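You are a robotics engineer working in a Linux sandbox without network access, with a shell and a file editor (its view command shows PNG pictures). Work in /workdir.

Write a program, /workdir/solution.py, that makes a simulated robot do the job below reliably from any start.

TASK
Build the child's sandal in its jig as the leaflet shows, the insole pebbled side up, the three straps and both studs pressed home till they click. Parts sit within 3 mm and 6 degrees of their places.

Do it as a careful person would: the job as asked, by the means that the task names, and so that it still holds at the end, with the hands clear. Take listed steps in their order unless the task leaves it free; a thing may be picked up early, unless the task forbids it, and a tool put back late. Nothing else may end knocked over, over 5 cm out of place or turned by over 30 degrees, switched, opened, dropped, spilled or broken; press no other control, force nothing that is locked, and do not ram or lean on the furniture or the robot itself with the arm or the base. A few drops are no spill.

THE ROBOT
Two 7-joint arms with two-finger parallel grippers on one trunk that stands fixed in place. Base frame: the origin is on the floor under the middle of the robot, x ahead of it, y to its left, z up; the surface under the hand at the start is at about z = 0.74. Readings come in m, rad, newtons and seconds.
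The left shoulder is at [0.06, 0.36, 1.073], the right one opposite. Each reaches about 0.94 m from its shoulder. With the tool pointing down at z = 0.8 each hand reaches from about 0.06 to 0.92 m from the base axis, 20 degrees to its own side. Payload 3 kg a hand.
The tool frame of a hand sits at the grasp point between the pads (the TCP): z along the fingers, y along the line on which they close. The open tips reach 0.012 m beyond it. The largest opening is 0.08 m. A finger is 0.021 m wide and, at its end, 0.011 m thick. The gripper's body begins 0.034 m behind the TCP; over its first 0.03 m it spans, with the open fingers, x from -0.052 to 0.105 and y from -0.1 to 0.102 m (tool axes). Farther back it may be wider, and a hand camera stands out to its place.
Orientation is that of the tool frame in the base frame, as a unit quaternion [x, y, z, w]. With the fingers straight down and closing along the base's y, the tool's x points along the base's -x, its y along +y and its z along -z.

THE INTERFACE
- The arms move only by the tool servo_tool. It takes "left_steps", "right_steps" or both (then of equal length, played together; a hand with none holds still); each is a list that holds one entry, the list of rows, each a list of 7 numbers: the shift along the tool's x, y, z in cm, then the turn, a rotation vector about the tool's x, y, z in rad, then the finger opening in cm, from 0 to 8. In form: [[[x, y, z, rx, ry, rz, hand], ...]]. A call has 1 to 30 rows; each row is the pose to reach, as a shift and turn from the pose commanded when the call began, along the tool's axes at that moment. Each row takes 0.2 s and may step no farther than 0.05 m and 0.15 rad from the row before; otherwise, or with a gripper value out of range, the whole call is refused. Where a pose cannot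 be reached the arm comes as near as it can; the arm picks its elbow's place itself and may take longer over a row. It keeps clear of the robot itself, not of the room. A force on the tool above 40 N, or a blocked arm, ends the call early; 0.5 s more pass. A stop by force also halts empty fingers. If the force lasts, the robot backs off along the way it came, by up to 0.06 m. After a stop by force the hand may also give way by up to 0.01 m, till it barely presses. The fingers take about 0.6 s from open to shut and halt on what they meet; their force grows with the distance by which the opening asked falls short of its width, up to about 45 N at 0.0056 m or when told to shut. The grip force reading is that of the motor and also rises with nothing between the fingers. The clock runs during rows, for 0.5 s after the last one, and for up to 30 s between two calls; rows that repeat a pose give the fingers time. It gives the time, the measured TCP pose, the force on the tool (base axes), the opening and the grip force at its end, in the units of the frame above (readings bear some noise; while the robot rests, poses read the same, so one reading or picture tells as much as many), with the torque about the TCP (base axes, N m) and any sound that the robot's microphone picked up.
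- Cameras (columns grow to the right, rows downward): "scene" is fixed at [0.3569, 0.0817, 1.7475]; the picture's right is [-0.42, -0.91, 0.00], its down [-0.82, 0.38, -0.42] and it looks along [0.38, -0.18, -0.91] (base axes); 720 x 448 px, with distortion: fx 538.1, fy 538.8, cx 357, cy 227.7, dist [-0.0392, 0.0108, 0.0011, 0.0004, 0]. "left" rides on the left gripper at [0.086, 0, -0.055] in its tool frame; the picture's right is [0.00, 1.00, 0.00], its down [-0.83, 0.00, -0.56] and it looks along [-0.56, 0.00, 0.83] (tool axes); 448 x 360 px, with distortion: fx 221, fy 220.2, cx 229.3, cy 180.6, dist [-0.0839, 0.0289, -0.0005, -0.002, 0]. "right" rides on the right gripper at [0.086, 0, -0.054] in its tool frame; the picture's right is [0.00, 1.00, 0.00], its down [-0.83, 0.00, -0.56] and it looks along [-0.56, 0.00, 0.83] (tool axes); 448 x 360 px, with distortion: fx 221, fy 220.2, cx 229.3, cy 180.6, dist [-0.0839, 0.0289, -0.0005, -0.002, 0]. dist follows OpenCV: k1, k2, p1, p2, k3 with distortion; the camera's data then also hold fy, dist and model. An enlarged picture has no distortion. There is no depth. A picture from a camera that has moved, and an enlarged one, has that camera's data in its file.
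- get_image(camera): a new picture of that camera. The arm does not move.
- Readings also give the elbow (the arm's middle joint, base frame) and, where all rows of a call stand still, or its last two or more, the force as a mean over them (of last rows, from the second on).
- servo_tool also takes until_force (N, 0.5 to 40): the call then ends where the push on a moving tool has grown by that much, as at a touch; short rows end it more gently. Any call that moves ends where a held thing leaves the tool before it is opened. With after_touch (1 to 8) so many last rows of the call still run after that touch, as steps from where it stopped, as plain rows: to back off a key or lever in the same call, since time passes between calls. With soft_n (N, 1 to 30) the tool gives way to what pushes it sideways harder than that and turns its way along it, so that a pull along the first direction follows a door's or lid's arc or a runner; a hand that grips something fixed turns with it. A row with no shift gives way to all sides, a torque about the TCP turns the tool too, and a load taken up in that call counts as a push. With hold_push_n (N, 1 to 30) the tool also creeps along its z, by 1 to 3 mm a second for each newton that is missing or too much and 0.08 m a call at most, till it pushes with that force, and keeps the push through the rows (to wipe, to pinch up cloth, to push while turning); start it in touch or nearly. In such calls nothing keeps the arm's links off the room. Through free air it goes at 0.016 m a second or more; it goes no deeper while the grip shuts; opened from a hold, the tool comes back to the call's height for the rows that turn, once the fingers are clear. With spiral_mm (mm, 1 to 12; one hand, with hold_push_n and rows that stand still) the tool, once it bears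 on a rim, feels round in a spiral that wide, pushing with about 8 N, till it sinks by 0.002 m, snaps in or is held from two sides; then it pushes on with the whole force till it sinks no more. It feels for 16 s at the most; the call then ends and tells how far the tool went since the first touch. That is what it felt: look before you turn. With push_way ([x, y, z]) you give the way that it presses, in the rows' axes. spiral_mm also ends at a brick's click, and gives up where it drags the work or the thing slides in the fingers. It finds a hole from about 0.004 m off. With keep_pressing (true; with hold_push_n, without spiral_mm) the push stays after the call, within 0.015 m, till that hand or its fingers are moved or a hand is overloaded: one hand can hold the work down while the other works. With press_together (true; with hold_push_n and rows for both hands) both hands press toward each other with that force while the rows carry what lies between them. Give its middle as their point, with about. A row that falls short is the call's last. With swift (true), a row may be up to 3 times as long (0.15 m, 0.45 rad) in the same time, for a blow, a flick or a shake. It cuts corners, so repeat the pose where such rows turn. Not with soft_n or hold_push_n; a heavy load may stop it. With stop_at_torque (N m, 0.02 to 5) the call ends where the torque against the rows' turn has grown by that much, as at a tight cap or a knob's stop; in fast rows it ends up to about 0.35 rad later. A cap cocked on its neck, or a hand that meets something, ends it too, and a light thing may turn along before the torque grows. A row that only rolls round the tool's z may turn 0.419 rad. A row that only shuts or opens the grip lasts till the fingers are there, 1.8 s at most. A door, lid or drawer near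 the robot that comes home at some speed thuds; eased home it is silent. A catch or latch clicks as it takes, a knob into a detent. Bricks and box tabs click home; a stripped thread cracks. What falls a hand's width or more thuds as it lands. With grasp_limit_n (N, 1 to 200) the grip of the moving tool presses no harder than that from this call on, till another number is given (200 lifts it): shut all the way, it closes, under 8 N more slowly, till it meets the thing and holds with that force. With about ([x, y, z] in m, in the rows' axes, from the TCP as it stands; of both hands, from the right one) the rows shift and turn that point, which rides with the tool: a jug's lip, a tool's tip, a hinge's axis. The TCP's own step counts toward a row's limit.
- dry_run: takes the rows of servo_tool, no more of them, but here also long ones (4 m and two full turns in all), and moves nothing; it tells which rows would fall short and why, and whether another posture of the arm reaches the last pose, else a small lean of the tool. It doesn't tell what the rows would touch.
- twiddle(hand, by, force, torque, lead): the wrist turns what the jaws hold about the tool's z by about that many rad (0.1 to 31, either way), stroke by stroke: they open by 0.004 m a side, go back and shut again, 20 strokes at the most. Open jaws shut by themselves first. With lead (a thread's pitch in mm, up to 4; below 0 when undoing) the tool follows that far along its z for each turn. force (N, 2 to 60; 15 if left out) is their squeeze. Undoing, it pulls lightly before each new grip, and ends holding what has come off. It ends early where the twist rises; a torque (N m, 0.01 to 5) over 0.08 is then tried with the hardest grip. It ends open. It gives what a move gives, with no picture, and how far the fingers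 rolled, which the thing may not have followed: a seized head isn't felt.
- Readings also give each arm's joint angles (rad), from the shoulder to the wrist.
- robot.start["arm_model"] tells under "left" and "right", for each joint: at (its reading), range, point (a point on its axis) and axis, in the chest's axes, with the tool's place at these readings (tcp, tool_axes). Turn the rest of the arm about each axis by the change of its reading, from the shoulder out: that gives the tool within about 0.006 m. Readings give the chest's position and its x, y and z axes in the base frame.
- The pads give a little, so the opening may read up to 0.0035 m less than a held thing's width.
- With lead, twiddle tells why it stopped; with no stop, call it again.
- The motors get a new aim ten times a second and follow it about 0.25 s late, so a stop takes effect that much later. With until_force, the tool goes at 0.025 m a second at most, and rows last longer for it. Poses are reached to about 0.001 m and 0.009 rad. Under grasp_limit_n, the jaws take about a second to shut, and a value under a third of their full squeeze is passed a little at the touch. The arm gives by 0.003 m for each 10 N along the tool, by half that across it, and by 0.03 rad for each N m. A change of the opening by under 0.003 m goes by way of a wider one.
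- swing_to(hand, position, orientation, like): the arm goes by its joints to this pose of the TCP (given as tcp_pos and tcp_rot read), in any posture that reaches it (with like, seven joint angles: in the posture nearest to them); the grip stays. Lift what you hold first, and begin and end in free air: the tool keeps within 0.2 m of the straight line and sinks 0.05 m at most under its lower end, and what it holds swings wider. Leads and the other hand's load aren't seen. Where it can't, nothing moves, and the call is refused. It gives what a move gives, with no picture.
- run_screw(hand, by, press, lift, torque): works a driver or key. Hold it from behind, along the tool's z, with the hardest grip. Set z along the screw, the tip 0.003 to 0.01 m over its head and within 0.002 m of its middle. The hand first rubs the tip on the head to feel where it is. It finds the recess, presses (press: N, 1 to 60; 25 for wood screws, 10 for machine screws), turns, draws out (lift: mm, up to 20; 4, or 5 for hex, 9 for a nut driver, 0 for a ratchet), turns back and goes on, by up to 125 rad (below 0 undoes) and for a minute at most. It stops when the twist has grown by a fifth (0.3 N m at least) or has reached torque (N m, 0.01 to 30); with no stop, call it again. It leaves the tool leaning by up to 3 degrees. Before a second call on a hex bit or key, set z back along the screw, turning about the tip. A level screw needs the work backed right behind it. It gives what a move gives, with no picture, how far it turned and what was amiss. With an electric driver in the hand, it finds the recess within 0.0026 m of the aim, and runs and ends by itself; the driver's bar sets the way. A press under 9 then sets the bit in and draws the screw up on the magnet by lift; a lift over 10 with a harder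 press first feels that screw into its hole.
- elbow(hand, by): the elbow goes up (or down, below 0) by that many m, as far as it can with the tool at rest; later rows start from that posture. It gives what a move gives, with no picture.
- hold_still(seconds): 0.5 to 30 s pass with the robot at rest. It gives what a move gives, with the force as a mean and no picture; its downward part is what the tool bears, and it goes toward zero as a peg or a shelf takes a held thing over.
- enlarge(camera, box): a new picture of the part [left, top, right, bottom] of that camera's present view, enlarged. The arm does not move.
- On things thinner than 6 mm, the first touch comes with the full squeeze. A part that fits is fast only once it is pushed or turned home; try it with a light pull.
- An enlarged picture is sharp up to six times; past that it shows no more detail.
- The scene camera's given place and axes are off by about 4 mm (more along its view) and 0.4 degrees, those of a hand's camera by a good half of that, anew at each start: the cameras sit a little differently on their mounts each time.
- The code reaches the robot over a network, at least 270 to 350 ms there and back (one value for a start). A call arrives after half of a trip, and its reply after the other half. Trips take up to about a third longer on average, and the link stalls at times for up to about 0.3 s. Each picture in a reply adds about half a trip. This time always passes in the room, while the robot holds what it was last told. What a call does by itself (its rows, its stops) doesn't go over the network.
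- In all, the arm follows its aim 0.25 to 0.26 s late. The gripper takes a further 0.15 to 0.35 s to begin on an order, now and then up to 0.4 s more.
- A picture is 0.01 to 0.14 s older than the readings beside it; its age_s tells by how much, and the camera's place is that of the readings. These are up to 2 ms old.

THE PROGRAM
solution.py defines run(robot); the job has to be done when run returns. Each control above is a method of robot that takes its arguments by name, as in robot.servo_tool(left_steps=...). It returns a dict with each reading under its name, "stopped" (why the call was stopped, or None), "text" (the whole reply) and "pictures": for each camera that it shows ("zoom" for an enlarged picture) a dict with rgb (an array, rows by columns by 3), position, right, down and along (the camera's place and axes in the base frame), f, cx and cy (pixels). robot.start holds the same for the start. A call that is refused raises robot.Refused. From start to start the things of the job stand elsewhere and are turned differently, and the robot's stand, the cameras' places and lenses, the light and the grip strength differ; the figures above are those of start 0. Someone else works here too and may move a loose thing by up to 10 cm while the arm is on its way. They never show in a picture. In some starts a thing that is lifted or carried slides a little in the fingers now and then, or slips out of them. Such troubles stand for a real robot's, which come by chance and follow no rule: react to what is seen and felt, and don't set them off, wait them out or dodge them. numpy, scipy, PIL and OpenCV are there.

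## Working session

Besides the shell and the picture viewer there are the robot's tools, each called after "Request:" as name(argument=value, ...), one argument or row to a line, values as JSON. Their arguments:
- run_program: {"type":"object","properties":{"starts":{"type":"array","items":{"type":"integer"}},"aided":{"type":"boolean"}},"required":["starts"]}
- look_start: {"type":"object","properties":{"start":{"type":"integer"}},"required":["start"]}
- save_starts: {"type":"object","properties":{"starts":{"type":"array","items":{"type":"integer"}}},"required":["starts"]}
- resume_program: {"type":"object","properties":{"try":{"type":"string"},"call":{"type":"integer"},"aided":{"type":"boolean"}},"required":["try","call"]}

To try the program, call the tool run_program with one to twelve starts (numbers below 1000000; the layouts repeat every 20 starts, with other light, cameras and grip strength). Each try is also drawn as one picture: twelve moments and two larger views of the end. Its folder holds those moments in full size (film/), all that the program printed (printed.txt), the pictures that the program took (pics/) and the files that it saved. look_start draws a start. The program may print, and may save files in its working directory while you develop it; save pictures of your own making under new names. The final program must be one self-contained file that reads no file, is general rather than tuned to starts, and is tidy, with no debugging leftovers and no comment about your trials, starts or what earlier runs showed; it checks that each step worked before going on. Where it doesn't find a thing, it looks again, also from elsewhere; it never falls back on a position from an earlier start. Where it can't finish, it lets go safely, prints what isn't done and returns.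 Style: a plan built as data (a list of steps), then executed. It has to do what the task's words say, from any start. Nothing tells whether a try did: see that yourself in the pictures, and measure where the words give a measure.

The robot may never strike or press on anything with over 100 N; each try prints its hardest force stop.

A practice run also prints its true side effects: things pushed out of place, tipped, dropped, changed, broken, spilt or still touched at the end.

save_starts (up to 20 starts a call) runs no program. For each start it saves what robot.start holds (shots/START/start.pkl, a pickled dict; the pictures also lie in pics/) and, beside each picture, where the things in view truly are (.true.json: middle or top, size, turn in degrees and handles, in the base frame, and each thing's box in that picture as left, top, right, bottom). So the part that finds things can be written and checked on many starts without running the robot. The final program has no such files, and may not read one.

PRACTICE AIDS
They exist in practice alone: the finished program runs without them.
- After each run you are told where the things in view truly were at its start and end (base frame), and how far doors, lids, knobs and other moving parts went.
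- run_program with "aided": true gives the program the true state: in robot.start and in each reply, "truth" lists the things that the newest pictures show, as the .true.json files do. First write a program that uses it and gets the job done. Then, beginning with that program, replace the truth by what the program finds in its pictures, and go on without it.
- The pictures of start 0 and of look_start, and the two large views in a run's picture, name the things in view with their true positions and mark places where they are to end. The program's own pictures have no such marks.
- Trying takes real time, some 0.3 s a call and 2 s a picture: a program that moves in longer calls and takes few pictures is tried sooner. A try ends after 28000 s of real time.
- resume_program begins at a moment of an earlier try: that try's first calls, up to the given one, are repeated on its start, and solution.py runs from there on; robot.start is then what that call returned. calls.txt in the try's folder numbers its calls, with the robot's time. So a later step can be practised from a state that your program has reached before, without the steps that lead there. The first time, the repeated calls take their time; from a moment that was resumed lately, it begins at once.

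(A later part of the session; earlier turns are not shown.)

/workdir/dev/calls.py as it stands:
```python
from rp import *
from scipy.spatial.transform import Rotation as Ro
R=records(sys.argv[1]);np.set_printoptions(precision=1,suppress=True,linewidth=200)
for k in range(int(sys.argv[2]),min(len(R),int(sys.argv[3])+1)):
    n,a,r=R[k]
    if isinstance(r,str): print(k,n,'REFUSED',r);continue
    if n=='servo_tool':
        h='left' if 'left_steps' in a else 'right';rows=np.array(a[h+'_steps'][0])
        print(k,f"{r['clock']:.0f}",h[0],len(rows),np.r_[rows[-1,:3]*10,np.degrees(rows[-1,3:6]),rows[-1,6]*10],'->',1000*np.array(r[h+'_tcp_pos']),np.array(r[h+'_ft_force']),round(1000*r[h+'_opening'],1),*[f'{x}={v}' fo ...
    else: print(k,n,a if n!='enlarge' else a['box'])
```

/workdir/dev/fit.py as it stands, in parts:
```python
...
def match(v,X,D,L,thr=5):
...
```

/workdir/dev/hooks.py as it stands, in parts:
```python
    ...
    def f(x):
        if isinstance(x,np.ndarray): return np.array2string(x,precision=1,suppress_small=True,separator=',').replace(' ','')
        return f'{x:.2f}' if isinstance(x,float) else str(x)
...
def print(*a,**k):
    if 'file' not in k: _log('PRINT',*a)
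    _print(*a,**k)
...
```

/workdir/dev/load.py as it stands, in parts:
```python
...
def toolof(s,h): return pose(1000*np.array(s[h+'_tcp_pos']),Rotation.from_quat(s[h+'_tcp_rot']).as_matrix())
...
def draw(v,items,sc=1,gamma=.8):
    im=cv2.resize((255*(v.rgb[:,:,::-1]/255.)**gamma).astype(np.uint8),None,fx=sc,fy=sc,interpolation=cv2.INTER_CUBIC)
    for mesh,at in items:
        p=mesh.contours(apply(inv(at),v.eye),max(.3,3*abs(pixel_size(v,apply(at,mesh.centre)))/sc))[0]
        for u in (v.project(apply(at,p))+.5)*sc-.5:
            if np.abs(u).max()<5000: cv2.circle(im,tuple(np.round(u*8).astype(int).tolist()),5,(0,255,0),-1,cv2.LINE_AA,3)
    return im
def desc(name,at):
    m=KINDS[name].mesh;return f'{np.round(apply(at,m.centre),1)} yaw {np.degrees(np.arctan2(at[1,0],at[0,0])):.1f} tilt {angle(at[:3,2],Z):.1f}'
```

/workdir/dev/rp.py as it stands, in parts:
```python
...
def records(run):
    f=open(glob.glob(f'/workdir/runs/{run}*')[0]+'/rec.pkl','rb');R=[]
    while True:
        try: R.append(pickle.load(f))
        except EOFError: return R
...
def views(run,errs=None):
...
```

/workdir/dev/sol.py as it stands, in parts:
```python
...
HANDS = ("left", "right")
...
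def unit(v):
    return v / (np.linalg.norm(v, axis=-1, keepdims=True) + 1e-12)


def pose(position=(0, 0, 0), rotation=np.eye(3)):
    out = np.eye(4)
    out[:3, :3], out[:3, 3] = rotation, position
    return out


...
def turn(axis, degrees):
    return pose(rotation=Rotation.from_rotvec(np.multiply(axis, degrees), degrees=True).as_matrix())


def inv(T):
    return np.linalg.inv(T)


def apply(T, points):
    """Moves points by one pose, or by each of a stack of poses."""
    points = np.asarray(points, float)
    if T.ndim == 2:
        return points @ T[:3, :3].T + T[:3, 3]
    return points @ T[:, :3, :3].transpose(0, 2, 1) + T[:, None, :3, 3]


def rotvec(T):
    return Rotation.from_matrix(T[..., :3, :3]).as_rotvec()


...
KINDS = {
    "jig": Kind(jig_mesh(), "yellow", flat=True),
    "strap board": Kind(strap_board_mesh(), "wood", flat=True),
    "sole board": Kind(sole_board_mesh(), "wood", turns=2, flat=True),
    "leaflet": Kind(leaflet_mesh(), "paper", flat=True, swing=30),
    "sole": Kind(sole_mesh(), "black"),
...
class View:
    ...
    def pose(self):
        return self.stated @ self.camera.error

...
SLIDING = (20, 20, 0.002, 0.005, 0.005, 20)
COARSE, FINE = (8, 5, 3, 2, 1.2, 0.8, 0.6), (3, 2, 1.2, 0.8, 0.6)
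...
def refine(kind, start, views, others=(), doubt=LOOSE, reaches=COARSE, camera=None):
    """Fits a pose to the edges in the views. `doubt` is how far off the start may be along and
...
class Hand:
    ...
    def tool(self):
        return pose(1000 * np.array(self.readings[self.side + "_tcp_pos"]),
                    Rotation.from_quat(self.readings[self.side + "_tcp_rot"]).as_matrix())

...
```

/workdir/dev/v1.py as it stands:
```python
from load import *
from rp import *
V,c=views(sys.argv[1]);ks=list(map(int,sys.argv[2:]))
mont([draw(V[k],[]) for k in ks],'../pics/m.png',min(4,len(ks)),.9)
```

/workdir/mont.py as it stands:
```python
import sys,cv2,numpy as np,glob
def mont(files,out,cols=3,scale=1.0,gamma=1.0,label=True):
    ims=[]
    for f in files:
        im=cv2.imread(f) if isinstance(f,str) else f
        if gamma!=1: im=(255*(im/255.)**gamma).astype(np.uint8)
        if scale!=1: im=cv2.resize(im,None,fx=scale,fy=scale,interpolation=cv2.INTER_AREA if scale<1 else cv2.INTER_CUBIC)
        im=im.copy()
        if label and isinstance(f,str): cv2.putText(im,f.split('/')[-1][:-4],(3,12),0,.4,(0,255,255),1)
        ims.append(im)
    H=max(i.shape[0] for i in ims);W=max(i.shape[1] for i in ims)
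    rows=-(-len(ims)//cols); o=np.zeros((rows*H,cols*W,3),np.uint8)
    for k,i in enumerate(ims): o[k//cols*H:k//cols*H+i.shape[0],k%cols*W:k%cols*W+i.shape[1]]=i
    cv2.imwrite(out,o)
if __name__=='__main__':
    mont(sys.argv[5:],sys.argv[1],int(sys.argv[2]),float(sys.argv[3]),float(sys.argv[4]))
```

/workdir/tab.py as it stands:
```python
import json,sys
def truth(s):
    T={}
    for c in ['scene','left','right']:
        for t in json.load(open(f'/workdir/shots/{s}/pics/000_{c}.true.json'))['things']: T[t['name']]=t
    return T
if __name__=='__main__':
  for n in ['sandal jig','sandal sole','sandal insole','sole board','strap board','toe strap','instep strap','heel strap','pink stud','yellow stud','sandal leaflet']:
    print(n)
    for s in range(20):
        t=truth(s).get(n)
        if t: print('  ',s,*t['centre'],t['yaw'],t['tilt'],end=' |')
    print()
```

View /workdir/runs/014_start2/film.png

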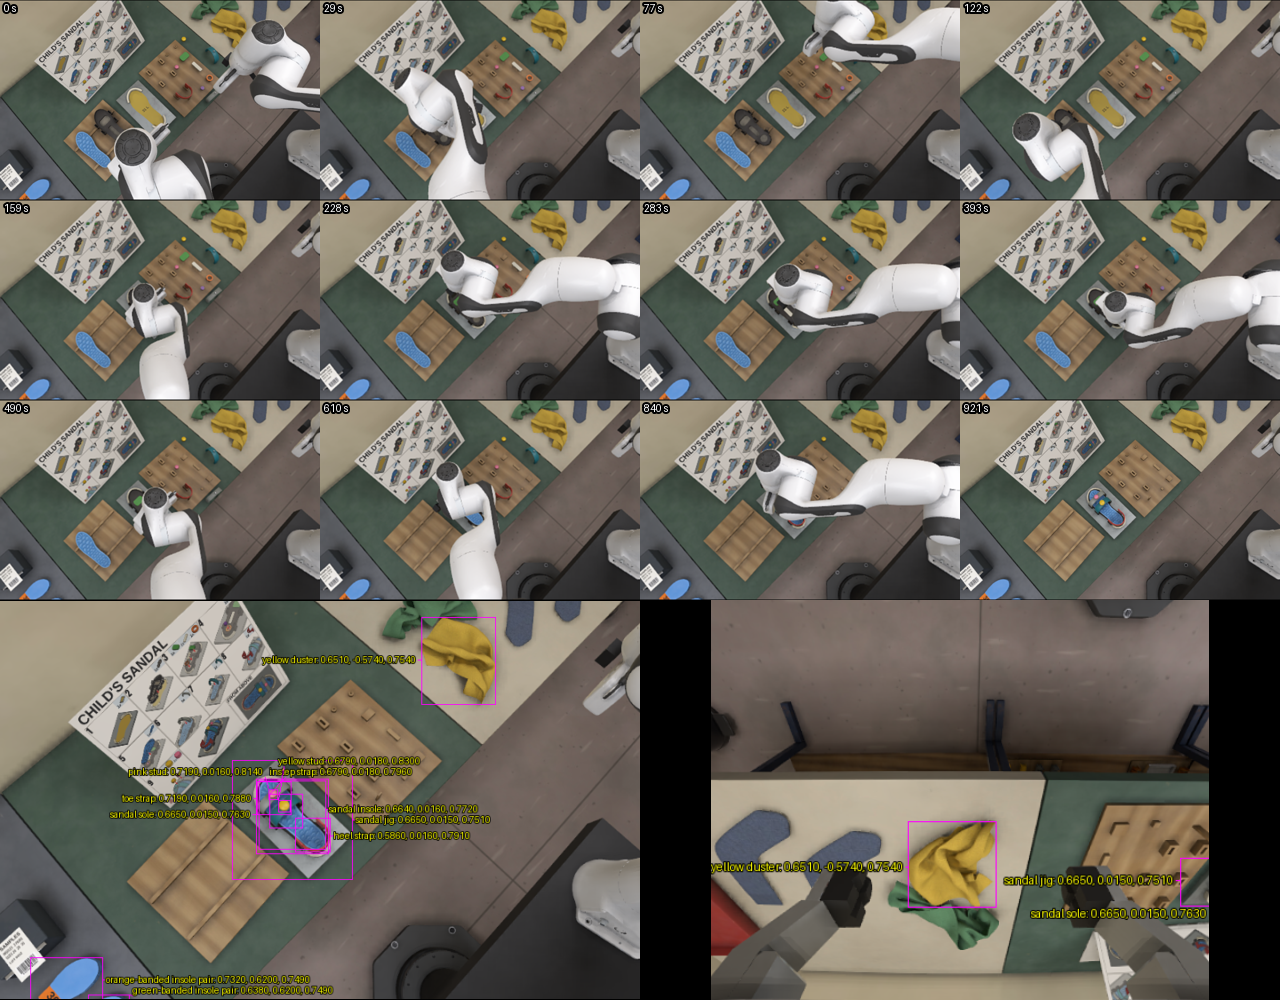

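```bash
cd /workdir/dev; cat > g1.py <<'E'
from load import *
from rp import *
import sol
V,c=views('014_start3')
at=pose((589.4,-296.0,756.2))
k=KINDS['shank']
for n in sorted(V):
    if n<116 or n in(132,148,150,156,158):continue
    v=V[n];f=refine(k,at,[v],(),SLIDING)
    print(n,desc('shank',f.pose),round(f.grade,2),'eye',(v.eye-at[:3,3]).round(0),'toolx',v.tool[:3,0].round(2))
mont([draw(V[n],[(k.mesh,at)],2) for n in (160,162,165,173)],'../pics/m.png',2,.9)
E
python3 g1.py; python3 calls.py 014_start3 158 173
```

```text
116 [ 589.4 -296.   760.2] yaw 0.0 tilt 0.0 0.0 eye [178. 308. 175.] toolx [ 1.  0. -0.]
118 [ 585.8 -295.3  760.2] yaw 0.1 tilt 0.0 0.78 eye [109.  -1. 173.] toolx [1. 0. 0.]
120 [ 589.4 -295.3  760.2] yaw 0.2 tilt 0.0 0.79 eye [  -3. -107.  173.] toolx [-0. -1. -0.]
123 [ 589.4 -295.3  760.2] yaw 0.1 tilt 0.0 0.76 eye [  -3. -100.  122.] toolx [-0.   -0.98 -0.17]
144 [ 589.3 -296.1  760.2] yaw -0.2 tilt 0.0 0.8 eye [  -2. -109.  174.] toolx [ 0. -1.  0.]
146 [ 585.7 -296.   760.2] yaw -0.3 tilt 0.0 0.78 eye [109.  -1. 174.] toolx [1. 0. 0.]
152 [ 589.2 -296.3  760.2] yaw -0.2 tilt 0.0 0.81 eye [  -2. -110.  174.] toolx [-0. -1. -0.]
154 [ 586.  -296.1  760.2] yaw -0.3 tilt 0.0 0.78 eye [109.  -3. 174.] toolx [ 1. -0. -0.]
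160 [ 589.2 -295.9  760.2] yaw -0.2 tilt 0.0 0.83 eye [  -3. -109.  174.] toolx [-0. -1. -0.]
162 [ 585.9 -296.1  760.2] yaw -0.3 tilt 0.0 0.78 eye [108.  -3. 174.] toolx [1. 0. 0.]
165 [ 593.1 -295.2  760.2] yaw -0.3 tilt 0.0 0.77 eye [-85.   3. 136.] toolx [-1.    0.01 -0.  ]
168 [ 593.6 -295.7  760.2] yaw -0.3 tilt 0.0 0.79 eye [-109.    2.  174.] toolx [-1. -0. -0.]
170 [ 589.4 -296.   760.2] yaw -0.2 tilt 0.0 0.81 eye [  -2. -109.  174.] toolx [-0. -1. -0.]
173 [ 593.  -295.5  760.2] yaw -0.3 tilt 0.0 0.77 eye [-84.   3. 136.] toolx [-1.  0. -0.]
176 [ 593.3 -295.6  760.2] yaw -0.3 tilt 0.0 0.78 eye [-109.    2.  174.] toolx [-1. -0. -0.]
178 [ 589.5 -296.2  760.2] yaw -0.2 tilt 0.0 0.84 eye [  -2. -109.  174.] toolx [-0. -1. -0.]
181 [ 593.  -295.4  760.2] yaw -0.3 tilt 0.0 0.78 eye [-84.   3. 136.] toolx [-1.  0.  0.]
184 [ 593.4 -295.4  760.2] yaw -0.3 tilt 0.0 0.78 eye [-109.    3.  174.] toolx [-1.  0.  0.]
186 [ 589.3 -296.1  760.2] yaw -0.1 tilt 0.0 0.82 eye [  -2. -109.  173.] toolx [ 0. -1.  0.]
189 [ 593.  -295.3  760.2] yaw -0.3 tilt 0.0 0.77 eye [-84.   4. 136.] toolx [-1.    0.01 -0.  ]
192 [ 589.5 -295.5  760.2] yaw -0.3 tilt 0.0 0.93 eye [-109.    3.  173.] toolx [-1. -0.  0.]
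194 [ 589.3 -295.9  760.2] yaw -0.2 tilt 0.0 0.84 eye [  -1. -108.  173.] toolx [ 0. -1. -0.]
197 [ 592.8 -295.5  760.2] yaw -0.4 tilt 0.0 0.77 eye [-85.   4. 136.] toolx [-1.    0.01 -0.  ]
200 [ 593.2 -295.5  760.2] yaw -0.3 tilt 0.0 0.78 eye [-109.    3.  173.] toolx [-1. -0. -0.]
202 [ 589.3 -295.9  760.2] yaw -0.2 tilt 0.0 0.84 eye [  -2. -108.  174.] toolx [ 0. -1. -0.]
205 [ 593.  -295.5  760.2] yaw -0.3 tilt 0.0 0.77 eye [-85.   4. 136.] toolx [-1.  0. -0.]
158 enlarge [152, 114, 306, 237]
159 swing_to {'hand': 'right', 'like': [0.06220332150123191, 0.2627577114045454, 0.011045749810594993, 2.293019335675835, -0.005110009038311485, 0.5859426341072548, -1.4936264815831506], 'position': [0.5892401420381158, -0.3210385142316508, 0.8752616476067142], 'orientation': [-0.7071067811865475, 0.7071067811865477, 4.3297802811774664e-17, 4.329780281177467e-17]}
160 enlarge [171, 128, 287, 221]
161 swing_to {'hand': 'right', 'like': [0.10296478005056314, 0.3241428986158545, 0.011631135426171581, 2.195121000528888, -0.0062700679314702575, 0.6224641371683949, -3.0224606524922217], 'position': [0.613951323290218, -0.29617110980868866, 0.8752550185462945], 'orientation': [1.0, -6.123233995736766e-17, -6.123233995736766e-17, -3.749399456654644e-33]}
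162 enlarge [171, 130, 287, 222]
163 swing_to {'hand': 'right', 'like': [0.106910095182113, 0.3563605085871855, 0.012572832489769384, 2.2806542636360922, -0.00898151655023706, 0.5047264679646237, 0.13130365100074126], 'position': [0.589434385885575, -0.29604501240677594, 0.8370000622533101], 'orientation': [0.0023526190692716113, 0.9999972325877979, -5.100967581500341e-07, 2.0391027313222122e-08]}
164 349 r 2 [-0.  0.  0. -0. -0.  0. 24.] -> [ 589.1 -295.6  836.8] [-0.5  0.2 -0.4] 24.3 
165 enlarge [154, 116, 303, 236]
166 swing_to {'hand': 'right', 'like': [0.11471096455129338, 0.2133082611061858, 0.010880409655723802, 2.370407991367453, -0.004276688463547994, 0.5579985136869949, 0.1290109078009012], 'position': [0.5646369945791795, -0.29611822988589515, 0.8751600667761561], 'orientation': [0.0, 1.0, 0.0, 6.123233995736766e-17]}
167 353 r 2 [ 0.  0.  0.  0.  0.  0. 80.] -> [ 564.7 -295.8  875.2] [-0.4  0.3  0.4] 80.1 
168 enlarge [171, 129, 286, 222]
169 swing_to {'hand': 'right', 'like': [0.06253785429564339, 0.26363693855553993, 0.011053952041989142, 2.2920171657667208, -0.0051297749115959265, 0.586065692415473, -1.4932703805812926], 'position': [0.5895091506347526, -0.32083624441500347, 0.8751539518117376], 'orientation': [-0.7071067811865475, 0.7071067811865477, 4.3297802811774664e-17, 4.329780281177467e-17]}
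170 enlarge [171, 128, 286, 221]
171 swing_to {'hand': 'right', 'like': [0.10748205776979373, 0.35712617310903805, 0.012578804490518437, 2.2793317259656267, -0.008991050263216444, 0.5052842288833478, 0.13264625937787589], 'position': [0.589764299855451, -0.2956957192596368, 0.8370000611687576], 'orientation': [0.0027338238608807268, 0.9999962630963453, 4.550895938573911e-07, -4.853899952893887e-07]}
172 364 r 2 [ 0.  0.  0.  0.  0.  0. 24.] -> [ 589.8 -295.6  836.9] [-0.8 -0.3 -1. ] 24.1 
173 enlarge [154, 115, 303, 235]
```

View /workdir/pics/m.png

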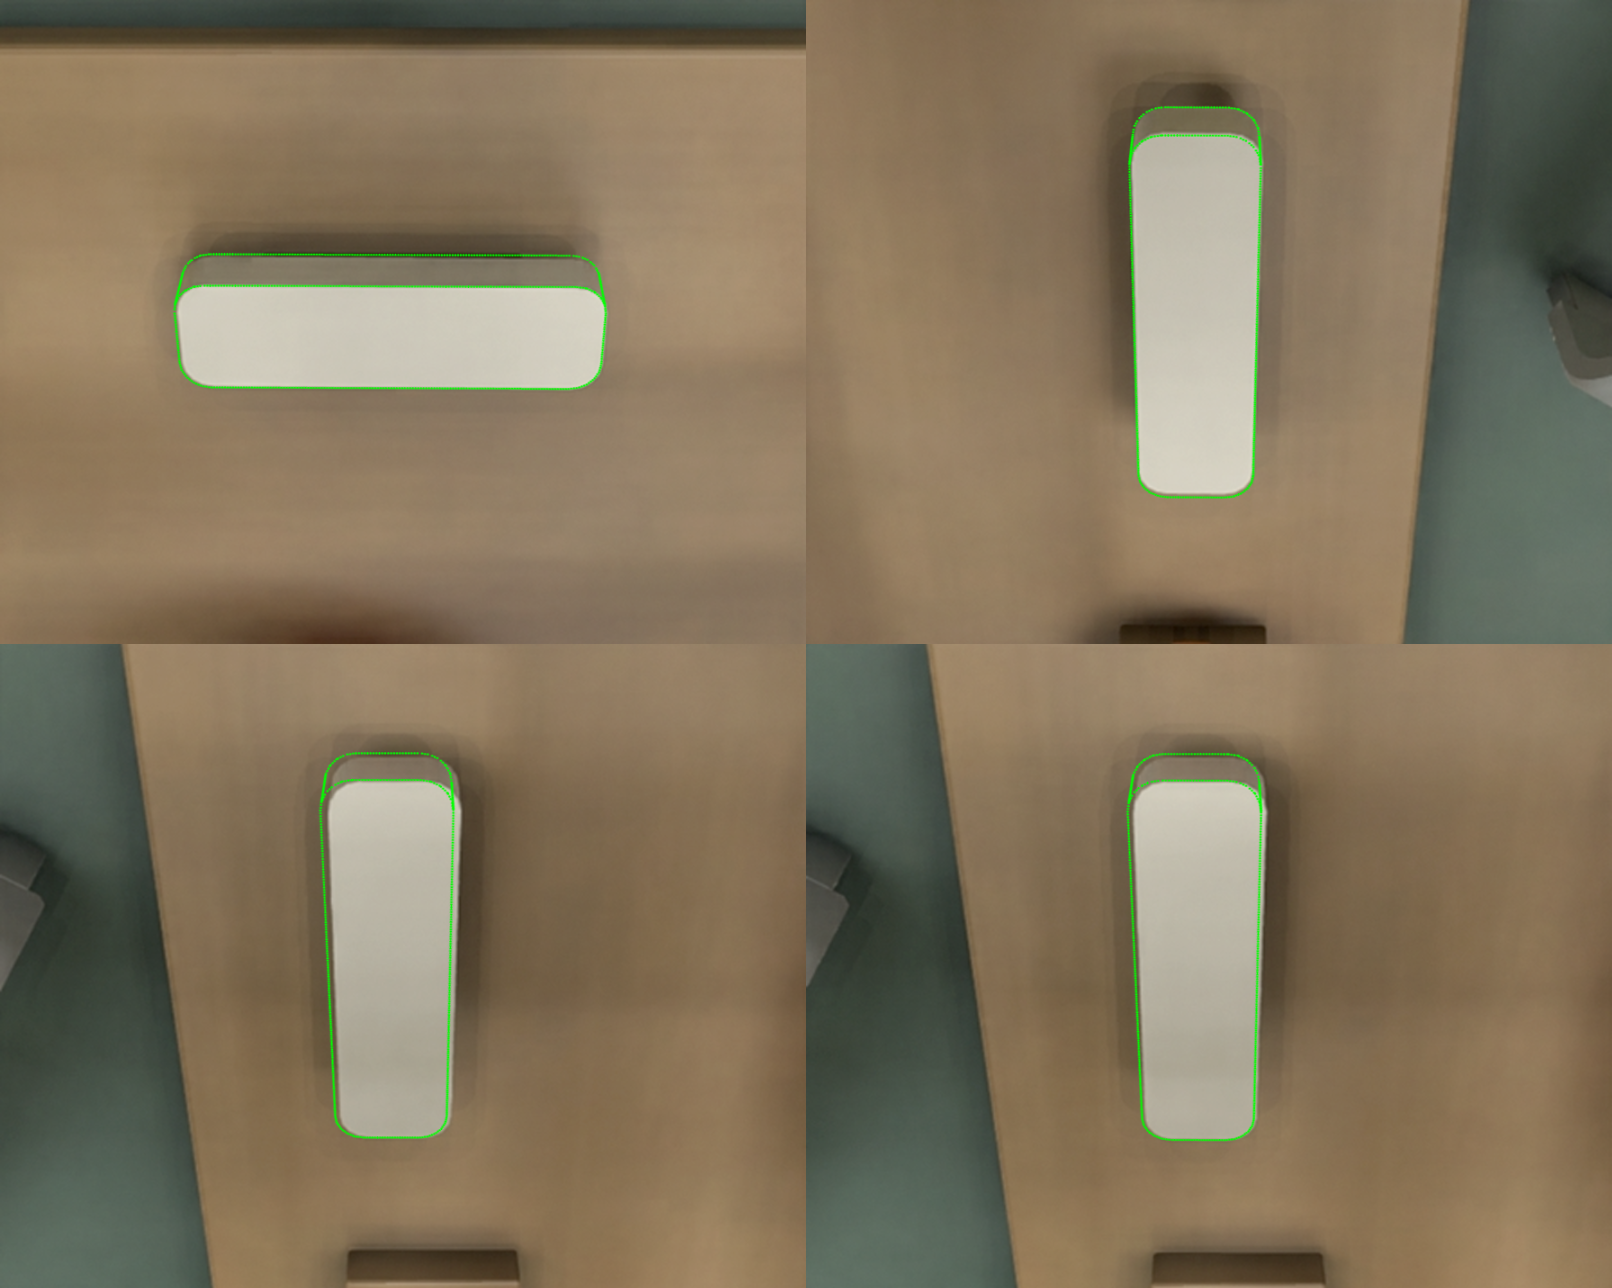

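```bash
cd /workdir/dev; grep -E '^\[(20[5-9]|2[1-5][0-9]) ' ../runs/014_start2/dev.txt | cut -c1-150; python3 calls.py 014_start2 205 251 | grep enlarge
```

```text
[205 405s] measure ring True (595.0,14.9,763.6) y-5.5 t0.0 [0.59, 0.68] 3.82
[205 405s] offset ring [0.4,0.] [-0.1,-0.,-0.4] base (664.1,14.3,763.0) y0.2 t0.0
[205 405s] DONE ring
[209 416s] measure core True (549.7,-234.9,759.6) y-37.6 t0.0 [0.84, 0.77] 1.50
[209 416s] plan core right final w17 tilt 0/0 0.35
[216 433s] picked core 15.50
[221 440s] load shift [-3.2,-0.,0.7] rot [0.7,-1.6,-0.4] open 15.50
[223 442s] load shift [-0.3,0.,0.9] rot [0.1,-0.2,-5.7] open 15.50
[224 445s] mouth 9.50 9.94 [0.,0.] [0.,0.3] [0.4,-0.2,0.3] [0.,-20.,-10.]
[225 446s] mouth 7.30 7.54 [0.,-0.] [0.,-0.] [-0.3,0.1,-0.4] [30.,0.,-10.]
[226 447s] mouth 5.10 5.54 [0.,-0.] [0.,0.2] [0.9,-0.1,0.2] [0.,-20.,30.]
[227 449s] push 1.12 [-0.6,1.4,4.4] [-20.,-10.,-30.] 0
[228 450s] push 0.92 [0.2,1.2,4.2] [-30.,10.,0.] 0
[237 464s] measure core True (594.7,13.9,765.9) y24.6 t20.7 [0.78, 0.92] 1.07
[237 464s] offset core [1.9,20.7] [-0.1,-0.4,1.9] base (594.8,14.3,764.0) y0.2 t0.0
[237 464s] PRESS core
[244 486s] push 4.90 [-2.9,1.4,9.5] [-10.,110.,-10.] 0
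[251 497s] measure core True (594.7,14.1,763.4) y22.5 t0.0 [1.0, 0.99] 1.46
[251 497s] offset core [1.,0.] [0.1,-0.8,-0.6] base (594.6,14.9,764.0) y0.2 t0.0
[251 497s] DONE core
[255 504s] check cushion [0.5720335318873085, 0.9298006543400139] (np.float64(1.4352978055308288), np.float64(6.109600285963115))
[259 511s] measure cushion True (710.0,14.9,763.5) y0.0 t0.0 [0.97, 0.98] 1.53
[259 511s] offset cushion [0.6,0.1] [0.2,0.3,-0.5] base (663.8,14.7,763.0) y0.1 t0.0
[259 511s] DONE cushion
[259 511s] check shank [0.9913831455405314, 0.9901356259634393] (np.float64(0.8908723642342341), np.float64(0.8910264013843496))
[259 511s] check ring [None, None] (np.float64(0.8711248849647435), np.float64(1.443102322692428))
205 enlarge [186, 141, 272, 210]
207 enlarge [193, 146, 267, 206]
209 enlarge [192, 145, 266, 205]
212 enlarge [188, 142, 270, 208]
221 enlarge [164, 198, 293, 302]
223 enlarge [165, 202, 292, 304]
235 enlarge [191, 145, 265, 205]
237 enlarge [192, 145, 266, 205]
249 enlarge [192, 145, 266, 205]
251 enlarge [192, 146, 266, 206]
```

```bash
cd /workdir/dev; python3 v1.py 014_start2 207 209 212 221 223 235 237 251; python3 calls.py 014_start2 212 232 | cut -c1-170 | grep -v swing
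```

```text
212 enlarge [188, 142, 270, 208]
213 427 r 11 [-0.  0. 53.  0. -0. -0. 25.] -> [ 549.7 -234.2  784.1] [-0.2 -0.5 -0.2] 25.0 until_force=8 
214 429 r 9 [-0.  0. 12.  0. -0. -0. 25.] -> [ 549.8 -234.8  772.2] [ 0.3 -0.2 -0.3] 25.0 until_force=6 
215 431 r 2 [-0.  0.  0.  0. -0. -0.  0.] -> [ 549.7 -234.8  772.3] [-0.2 -0.4  0.6] 15.5 grasp_limit_n=40 
216 433 r 4 [  0.  -0. -15.   0.  -0.  -0.   0.] -> [ 549.8 -234.7  787.5] [-0.6  0.  -0.3] 15.5 
217 434 r 2 [  0.   -0.  -47.8   0.   -0.   -0.    0. ] -> [ 550.3 -234.8  834.8] [ 0.3 -0.2 -0.9] 15.5 
219 hold_still {'seconds': 0.5}
220 440 r 7 [-0.1 -0.  33.1 -0.  -0.   0.   0. ] -> [594.9  14.8 805.4] [-0.9  0.4 -1. ] 15.5 until_force=10 
221 enlarge [164, 198, 293, 302]
222 442 r 3 [ 2.8 -0.1 13.2 -0.7  1.6  0.4  0. ] -> [595.2  12.1 792.7] [-0.2 -0.4  0.2] 15.5 until_force=8 
223 enlarge [165, 202, 292, 304]
224 445 r 4 [-0.2 -0.1  5.5  0.  -0.   0.   0. ] -> [595.1  12.4 787.5] [ 0.4 -0.2  0.3] 15.5 
225 446 r 2 [-0.1 -0.1  2.2  0.  -0.  -0.   0. ] -> [595.1  12.1 785.1] [-0.3  0.1 -0.4] 15.5 
226 447 r 2 [-0.1 -0.   2.2  0.  -0.  -0.   0. ] -> [595.1  12.3 783.1] [ 0.9 -0.1  0.2] 15.5 
227 449 r 4 [-0.1 -0.1  2.5  0.  -0.  -0.   0. ] -> [595.3  13.  782.1] [-0.6  1.4  4.4] 15.5 
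228 450 r 1 [-0.1  0.1  0.2  0.  -0.  -0.   0. ] -> [595.3  13.2 781.9] [0.2 1.2 4.2] 15.5 
229 451 r 1 [-0.1 -0.  -1.3  0.  -0.  -0.   0. ] -> [595.   13.  781.8] [2.  0.4 2.1] 15.5 
230 453 r 2 [-0. -0.  0.  0. -0. -0. 21.] -> [594.8  12.5 781.5] [-1.   0.1  0.2] 21.3 
231 455 r 6 [  0.6   0.3 -20.    0.   -0.   -0.   21. ] -> [594.9  12.6 801.4] [ 0.3  0.5 -0.8] 21.3 
232 456 r 2 [  1.2   0.5 -36.4   0.   -0.   -0.   21. ] -> [594.5  12.6 836.8] [-0.1  0.6 -0.7] 21.3 
```

View /workdir/pics/m.png

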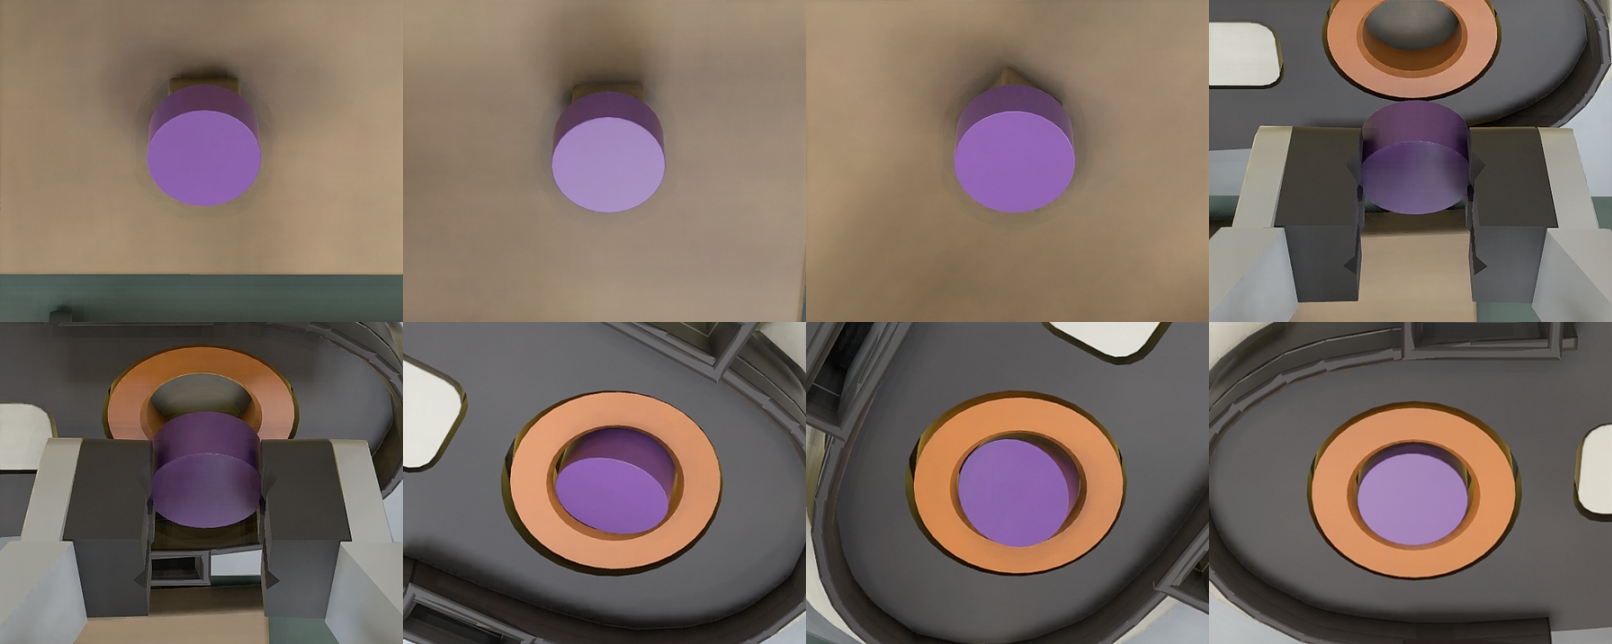

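```bash
cd /workdir/dev; cat > g1.py <<'E'
from load import *
from rp import *
V,c=views('014_start2');R=records('014_start2')
k=KINDS['core']
at=pose((549.7,-234.9,755.6));held=inv(toolof(R[215][2],'right'))@at
ims=[]
for n in (221,223):
    v=V[n];a=v.tool@held
    firm = refine(k, a, [v], (), (0.08,) * 3 + (0.4,) * 3, FINE)
    slid = refine(k, a, [v], (), (3,) * 3 + (8,) * 3)
    print(firm.grade,slid.grade,(inv(v.tool)@slid.pose)[:3,3]-held[:3,3])
    ims+=[draw(v,[(k.mesh,a)],2),draw(v,[(k.mesh,slid.pose)],2)]
mont([i[100:560,200:700] for i in ims],'../pics/m.png',4,.8)
E
python3 g1.py
```

```text
0.6383287735434933 0.9229705233956272 [-3.33321157  0.54612893  0.79871553]
0.5286308086246275 0.862622044975679 [-3.62018655  1.01237655  1.70930532]
```

View /workdir/pics/m.png

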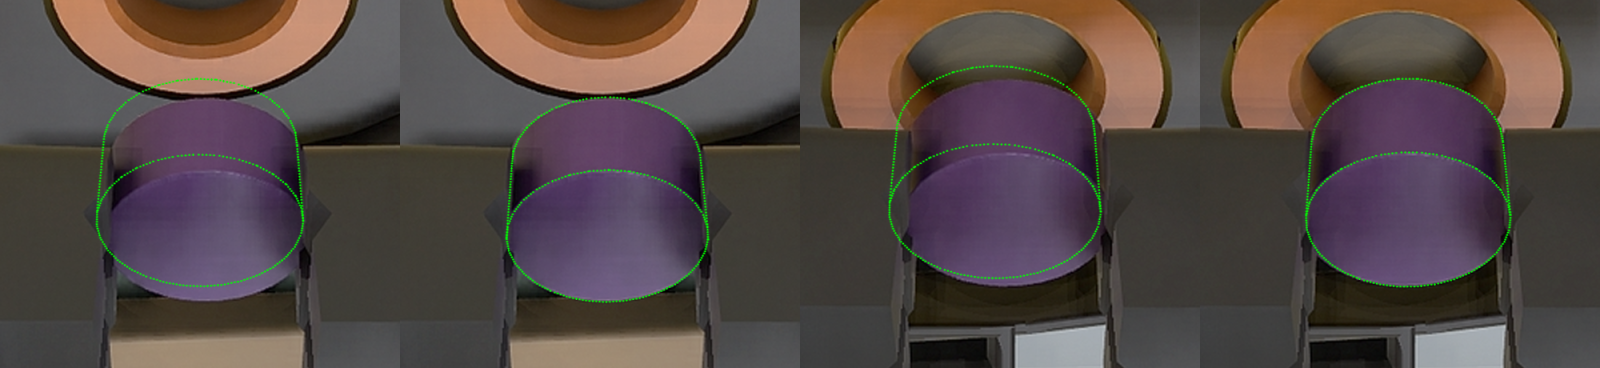

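```bash
cd /workdir/dev; for r in 013_start2 014_start2 014_start3; do echo $r; grep -E 'picked|load' ../runs/$r/dev.txt | sed 's/\[\([0-9]*\) [0-9]*s\]/\1/' | cut -c1-90; done | awk '/picked/{printf "\n%s %s %s %s: ",$1,$3,$4,$5; next} /load/{printf "%s %s | ",$4,$6; next} {printf "\n%s",$0}'
```

```text
013_start2
68 sole 58.40 : [-0.7,0.1,-0.4] [0.1,0.3,0.1] | [-0.3,-0.,-0.5] [0.1,0.1,-0.] | 
124 sole 58.30 : [-0.2,-0.,-0.7] [0.1,0.2,0.2] | [-0.2,-0.,0.1] [0.,0.,0.] | 
179 sole 58.10 : [-0.3,0.3,-0.6] [0.1,0.2,0.2] | [0.2,-0.,-0.3] [-0.,-0.,0.] | 
014_start2
64 sole 58.60 : [0.,0.5,0.] [0.1,0.2,0.3] | [0.1,-0.,0.] [-0.3,0.,0.1] | 
98 cushion 28.80 : [0.1,-0.2,0.1] [-0.2,-0.3,-0.5] | [0.1,0.,0.1] [-0.2,0.2,0.7] | 
127 shank 54.70 : [-0.4,0.6,-0.5] [-0.1,-0.2,-0.1] | [0.1,0.,0.3] [-0.,0.,-0.3] | 
160 ring 29.50 : [-0.4,-0.2,-0.5] [1.4,-0.2,0.] | 
186 ring 29.20 : [-0.1,-0.1,0.] [0.1,0.4,-0.] | [0.1,-0.,0.1] [0.,-0.2,0.] | 
216 core 15.50 : [-3.2,-0.,0.7] [0.7,-1.6,-0.4] | [-0.3,0.,0.9] [0.1,-0.2,-5.7] | 
274 insole 49.00 : [0.1,-0.1,-0.1] [-0.2,0.,-0.] | [0.,0.,-0.1] [-0.2,-0.,0.1] | 
304 toe strap 20.30: [-0.7,0.1,-0.1] [-0.3,-0.,0.] | [0.,0.2,0.] [-0.5,-0.2,-0.4] | 
343 instep strap 23.20: [-0.1,-0.4,-0.] [0.5,0.2,0.4] | [0.1,-0.2,0.1] [0.5,-0.4,0.6] | 
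382 heel strap 64.90: [-0.1,-0.1,-0.] [0.5,0.5,-0.3] | [-0.1,-0.,-0.] [-0.1,0.4,-0.1] | 
419 pink stud 17.90: [0.3,-0.6,0.3] [0.3,-0.4,-0.] | [0.2,0.,0.1] [-0.1,-0.4,-0.] | 
454 yellow stud 20.70: [0.2,-0.1,0.2] [0.1,0.7,0.] | [0.1,-0.,0.] [0.1,0.3,0.] | 
014_start3
64 sole 58.40 : [-0.7,0.2,-1.1] [0.1,0.2,0.] | [0.1,-0.,0.7] [-0.,0.1,0.] | 
97 cushion 28.70 : [-0.,0.3,0.1] [-0.2,0.,1.3] | [-0.3,0.,-0.3] [-0.,-0.1,-0.1] | 
127 shank 54.60 : 
```

```bash
cd /workdir/dev; cat > g1.py <<'E'
from load import *
from rp import *
np.set_printoptions(precision=2,suppress=True,linewidth=200)
V,c=views('014_start2');R=records('014_start2')
for h in c:
    M=np.array(c[h].mounts);d=inv(c[h].stated_mount)@M
    print(h,len(M),d[:,:3,3].std(0),1000*rotvec(d).std(0))
for n in (221,223):
    v=V[n];d=inv(c['right'].stated_mount)@inv(v.tool)@v.stated
    p=R[n][2]['pictures']['zoom'];print(n,d[:3,3],1000*rotvec(d),{k:p[k] for k in p if k not in('rgb',)},R[n][1])
ims=[]
for n in (221,223):
    v=V[n];ims.append(draw(v,[(v.fingers,v.tool)],2))
mont(ims,'../pics/m.png',2,.8)
E
python3 g1.py
```

```text
left 47 [0.48 0.36 0.25] [1.36 1.27 1.41]
right 78 [0.34 0.26 0.29] [1.16 1.06 1.11]
221 [-0.04  0.31 -0.33] [-0.27  0.73 -0.98] {'position': array([ 0.6 , -0.07,  0.86]), 'right': array([-1., -0.,  0.]), 'down': array([-0.  ,  0.83,  0.56]), 'along': array([-0.  ,  0.56, -0.83]), 'f': 730.9, 'cx': 225.7, 'cy': -57.8, 'age_s': 0.086} {'camera': 'right', 'box': [164, 198, 293, 302]}
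223 [ 0.27 -0.01  0.22] [ 0.47  1.28 -1.8 ] {'position': array([ 0.6 , -0.07,  0.85]), 'right': array([-1.  , -0.  ,  0.01]), 'down': array([0.01, 0.85, 0.53]), 'along': array([-0.01,  0.53, -0.85]), 'f': 744.0, 'cx': 225.8, 'cy': -72.5, 'age_s': 0.104} {'camera': 'right', 'box': [165, 202, 292, 304]}
```

View /workdir/pics/m.png

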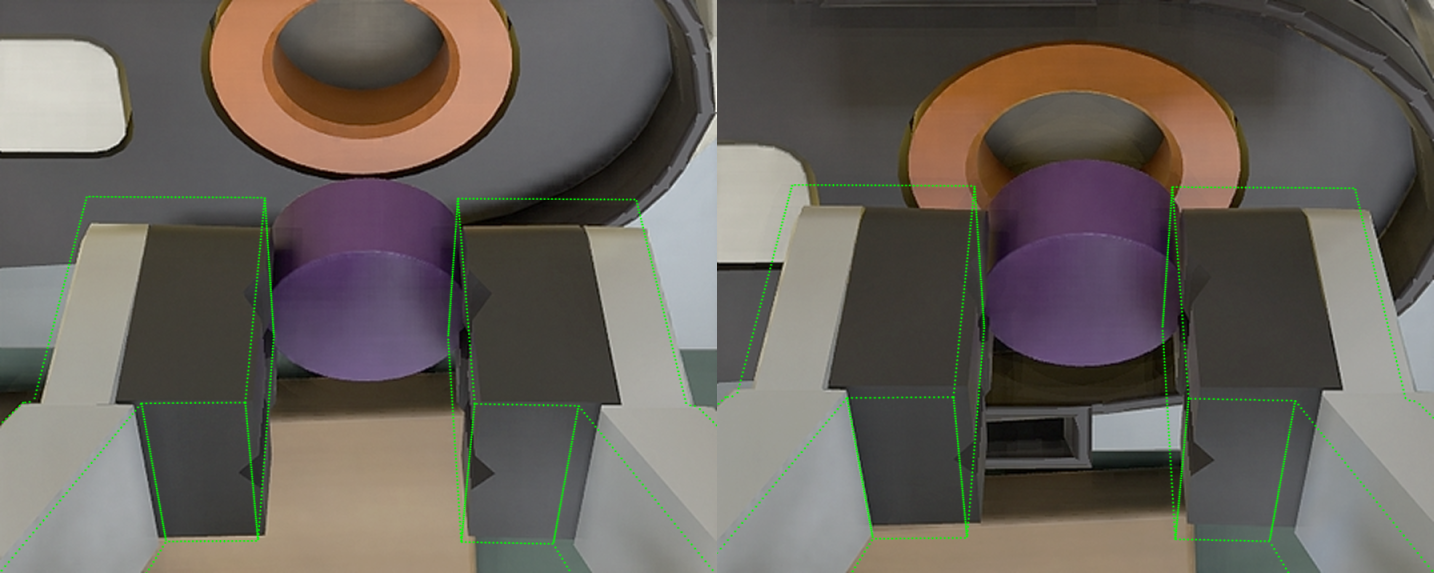

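```bash
cd /workdir/dev; cat > g1.py <<'E'
from load import *
from rp import *
np.set_printoptions(precision=2,suppress=True,linewidth=200)
for run in('014_start2','014_start3'):
  V,c=views(run);R=records(run)
  for h in HANDS:
    A=[];B=[];C=[]
    for n,v in V.items():
        if v.camera is not c[h]: continue
        if R[n-1][0]=='swing_to' and not isinstance(R[n-1][2],str):
            a=R[n-1][1];aim=pose(1000*np.array(a['position']),Rotation.from_quat(a['orientation']).as_matrix())
            e=lambda T:np.r_[T[:3,3],1000*rotvec(T)]
            A.append(e(inv(aim)@v.tool));B.append(e(inv(aim)@v.stated@inv(c[h].stated_mount)));C.append(e(inv(toolof(R[n-1][2],h))@v.tool))
    A,B,C=map(np.array,(A,B,C))
    print(run,h,len(A),'tool-aim',A.std(0),'cam-aim',B.std(0),'diff',(A-B).std(0),'tool between calls',C.std(0))
  # successive enlarges at one pose
  D=[np.r_[(inv(V[n].stated)@V[n+1].stated)[:3,3],(inv(V[n].tool)@V[n+1].tool)[:3,3]] for n in V if n+1 in V and V[n].camera is V[n+1].camera]
  print(np.array(D).std(0))
E
python3 g1.py
```

```text
014_start2 left 25 tool-aim [0.49 0.27 0.3  2.91 2.04 2.23] cam-aim [0.61 0.41 0.29 2.24 1.98 1.97] diff [0.38 0.41 0.3  1.2  1.44 1.58] tool between calls [0. 0. 0. 0. 0. 0.]
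014_start2 right 41 tool-aim [0.38 0.43 0.34 2.22 2.42 2.33] cam-aim [0.32 0.44 0.26 1.94 2.02 2.13] diff [0.24 0.37 0.36 1.07 1.31 1.25] tool between calls [0. 0. 0. 0. 0. 0.]
[0.05 0.05 0.09 0.   0.   0.  ]
014_start3 left 7 tool-aim [0.33 0.19 0.23 2.27 3.05 1.58] cam-aim [0.36 0.37 0.23 2.37 2.42 0.74] diff [0.29 0.32 0.23 2.52 1.94 1.83] tool between calls [0. 0. 0. 0. 0. 0.]
014_start3 right 35 tool-aim [0.35 0.44 0.29 2.71 2.54 2.35] cam-aim [0.37 0.44 0.25 2.16 1.97 1.91] diff [0.26 0.26 0.32 1.52 1.32 1.8 ] tool between calls [0. 0. 0. 0. 0. 0.]
[0.08 0.11 0.08 0.   0.   0.  ]
```

```bash
cd /workdir/dev; cat > g1.py <<'E'
from load import *
from rp import *
import re
np.set_printoptions(precision=2,suppress=True,linewidth=200)
for run in('012_start2','014_start2','014_start3'):
  try: V,c=views(run);R=records(run)
  except Exception as e: print(run,e);continue
  L=open(glob.glob(f'../runs/{run}*')[0]+'/dev.txt').read().split('\n');last={}
  for l in L:
    m=re.match(r'\[(\d+) \d+s\] measure (.*) True \(([-\d.]+),([-\d.]+),([-\d.]+)\) y([-\d.]+) t([\d.]+)',l)
    if m: last[m[2]]=list(map(float,m.groups()[2:]))
    m=re.match(r'\[(\d+) \d+s\] picked (.*) [\d.]+$',l)
    if m:
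        n=int(m[1]);name=m[2];p=last[name];k=KINDS[name]
        if p[4]>1: continue
        at=pose(p[:3])@turn(Z,p[3])@pose(-k.mesh.centre)
        h='left' if 'left_steps' in R[n][1] else 'right'
        held=inv(toolof(R[n-1][2],h))@at
        out=[]
        for j in [j for j in V if n<j<n+9][:2]:
            v=V[j];v.tool=v.stated@inv(c[h].stated_mount);a=v.tool@held
            f=refine(k,a,[v],(),(3,)*3+(2,)*3,FINE);cen=apply(a,k.mesh.centre)
            d=(apply(f.pose,k.mesh.centre)-cen)@v.tool[:3,:3];ray=unit((cen-v.eye)@v.tool[:3,:3]);perp=np.cross(Y,ray)
            out.append(f'perp {d@perp:.2f} y {d[1]:.2f} ray {d@ray:.2f} g {f.grade:.2f}')
        print(run,name,h,apply(held,k.mesh.centre),out)
print(perp)
E
python3 g1.py
```

```text
012_start2 sole left [-17.98  -4.99   4.65] ['perp -0.58 y 0.94 ray -1.54 g 0.75', 'perp -0.56 y 0.94 ray -1.52 g 0.75']
012_start2 cushion right [-0.02 -0.12 11.9 ] ['perp -0.34 y -0.28 ray -0.02 g 0.83', 'perp -0.31 y -0.33 ray 0.17 g 0.86']
012_start2 shank right [ 0.05 -0.28 12.8 ] ['perp -0.78 y 0.56 ray 2.41 g 0.88', 'perp -0.68 y 0.49 ray 2.28 g 0.90']
012_start2 ring right [-0.47  0.26 12.8 ] ['perp -0.25 y -0.49 ray 0.42 g 0.81', 'perp -0.20 y -0.52 ray 0.34 g 0.83']
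012_start2 core right [ 0.04 -0.65 12.4 ] ['perp -1.37 y 0.31 ray 1.25 g 0.94', 'perp -1.37 y 0.29 ray 1.51 g 0.95']
014_start2 sole left [-17.67  -5.22   4.16] ['perp -0.25 y 0.40 ray 0.02 g 0.77', 'perp -0.27 y 0.39 ray 0.03 g 0.77']
014_start2 cushion right [-0.02  0.18 12.4 ] ['perp 0.09 y 0.20 ray 0.08 g 0.89', 'perp 0.10 y 0.20 ray -0.02 g 0.89']
014_start2 shank right [-0.06 -0.5  12.7 ] ['perp -0.94 y 0.24 ray 3.56 g 0.85', 'perp -0.92 y 0.32 ray 2.75 g 0.88']
014_start2 ring right [-0.03 -0.07 12.8 ] ['perp -0.74 y 0.40 ray 0.15 g 0.81']
014_start2 ring right [ 0.31  0.06 12.6 ] ['perp -0.08 y 0.24 ray 1.14 g 0.81', 'perp -0.08 y 0.24 ray 1.15 g 0.82']
014_start2 core right [ 0.01 -0.1  12.7 ] ['perp -0.95 y 0.52 ray 3.13 g 0.93', 'perp -0.94 y 0.53 ray 3.11 g 0.90']
014_start2 insole left [-18.09  -4.39  10.28] ['perp -0.70 y -0.29 ray -0.75 g 0.92', 'perp -0.75 y -0.27 ray -0.78 g 0.92']
014_start2 toe strap left [-0.17 -0.02 22.8 ] ['perp -0.65 y -0.08 ray 0.45 g 0.86', 'perp -0.63 y -0.07 ray 0.39 g 0.87']
014_start2 instep strap right [-0.09  0.   30.6 ] ['perp -0.00 y 0.03 ray 0.03 g 0.82', 'perp 0.05 y 0.11 ray 0.03 g 0.81']
014_start2 heel strap left [19.16 -0.02  9.58] ['perp -0.30 y -0.13 ray 0.27 g 0.82', 'perp -0.32 y -0.11 ray 0.09 g 0.82']
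014_start2 pink stud right [0.43 0.59 8.1 ] ['perp 0.30 y -0.22 ray -1.03 g 0.87', 'perp 0.29 y -0.20 ray -1.21 g 0.89']
014_start2 yellow stud right [0.44 0.09 7.9 ] ['perp 0.29 y 0.44 ray -1.04 g 0.81', 'perp 0.30 y 0.44 ray -1.11 g 0.84']
014_start3 sole left [-17.89  -4.97   4.86] ['perp -0.99 y 0.70 ray -0.38 g 0.71', 'perp -0.99 y 0.70 ray -0.43 g 0.70']
014_start3 cushion right [ 0.84 -0.3  13.1 ] ['perp -0.00 y 0.94 ray 0.62 g 0.84', 'perp -0.03 y 0.93 ray 0.51 g 0.85']
[ 0.63 -0.    0.77]
```

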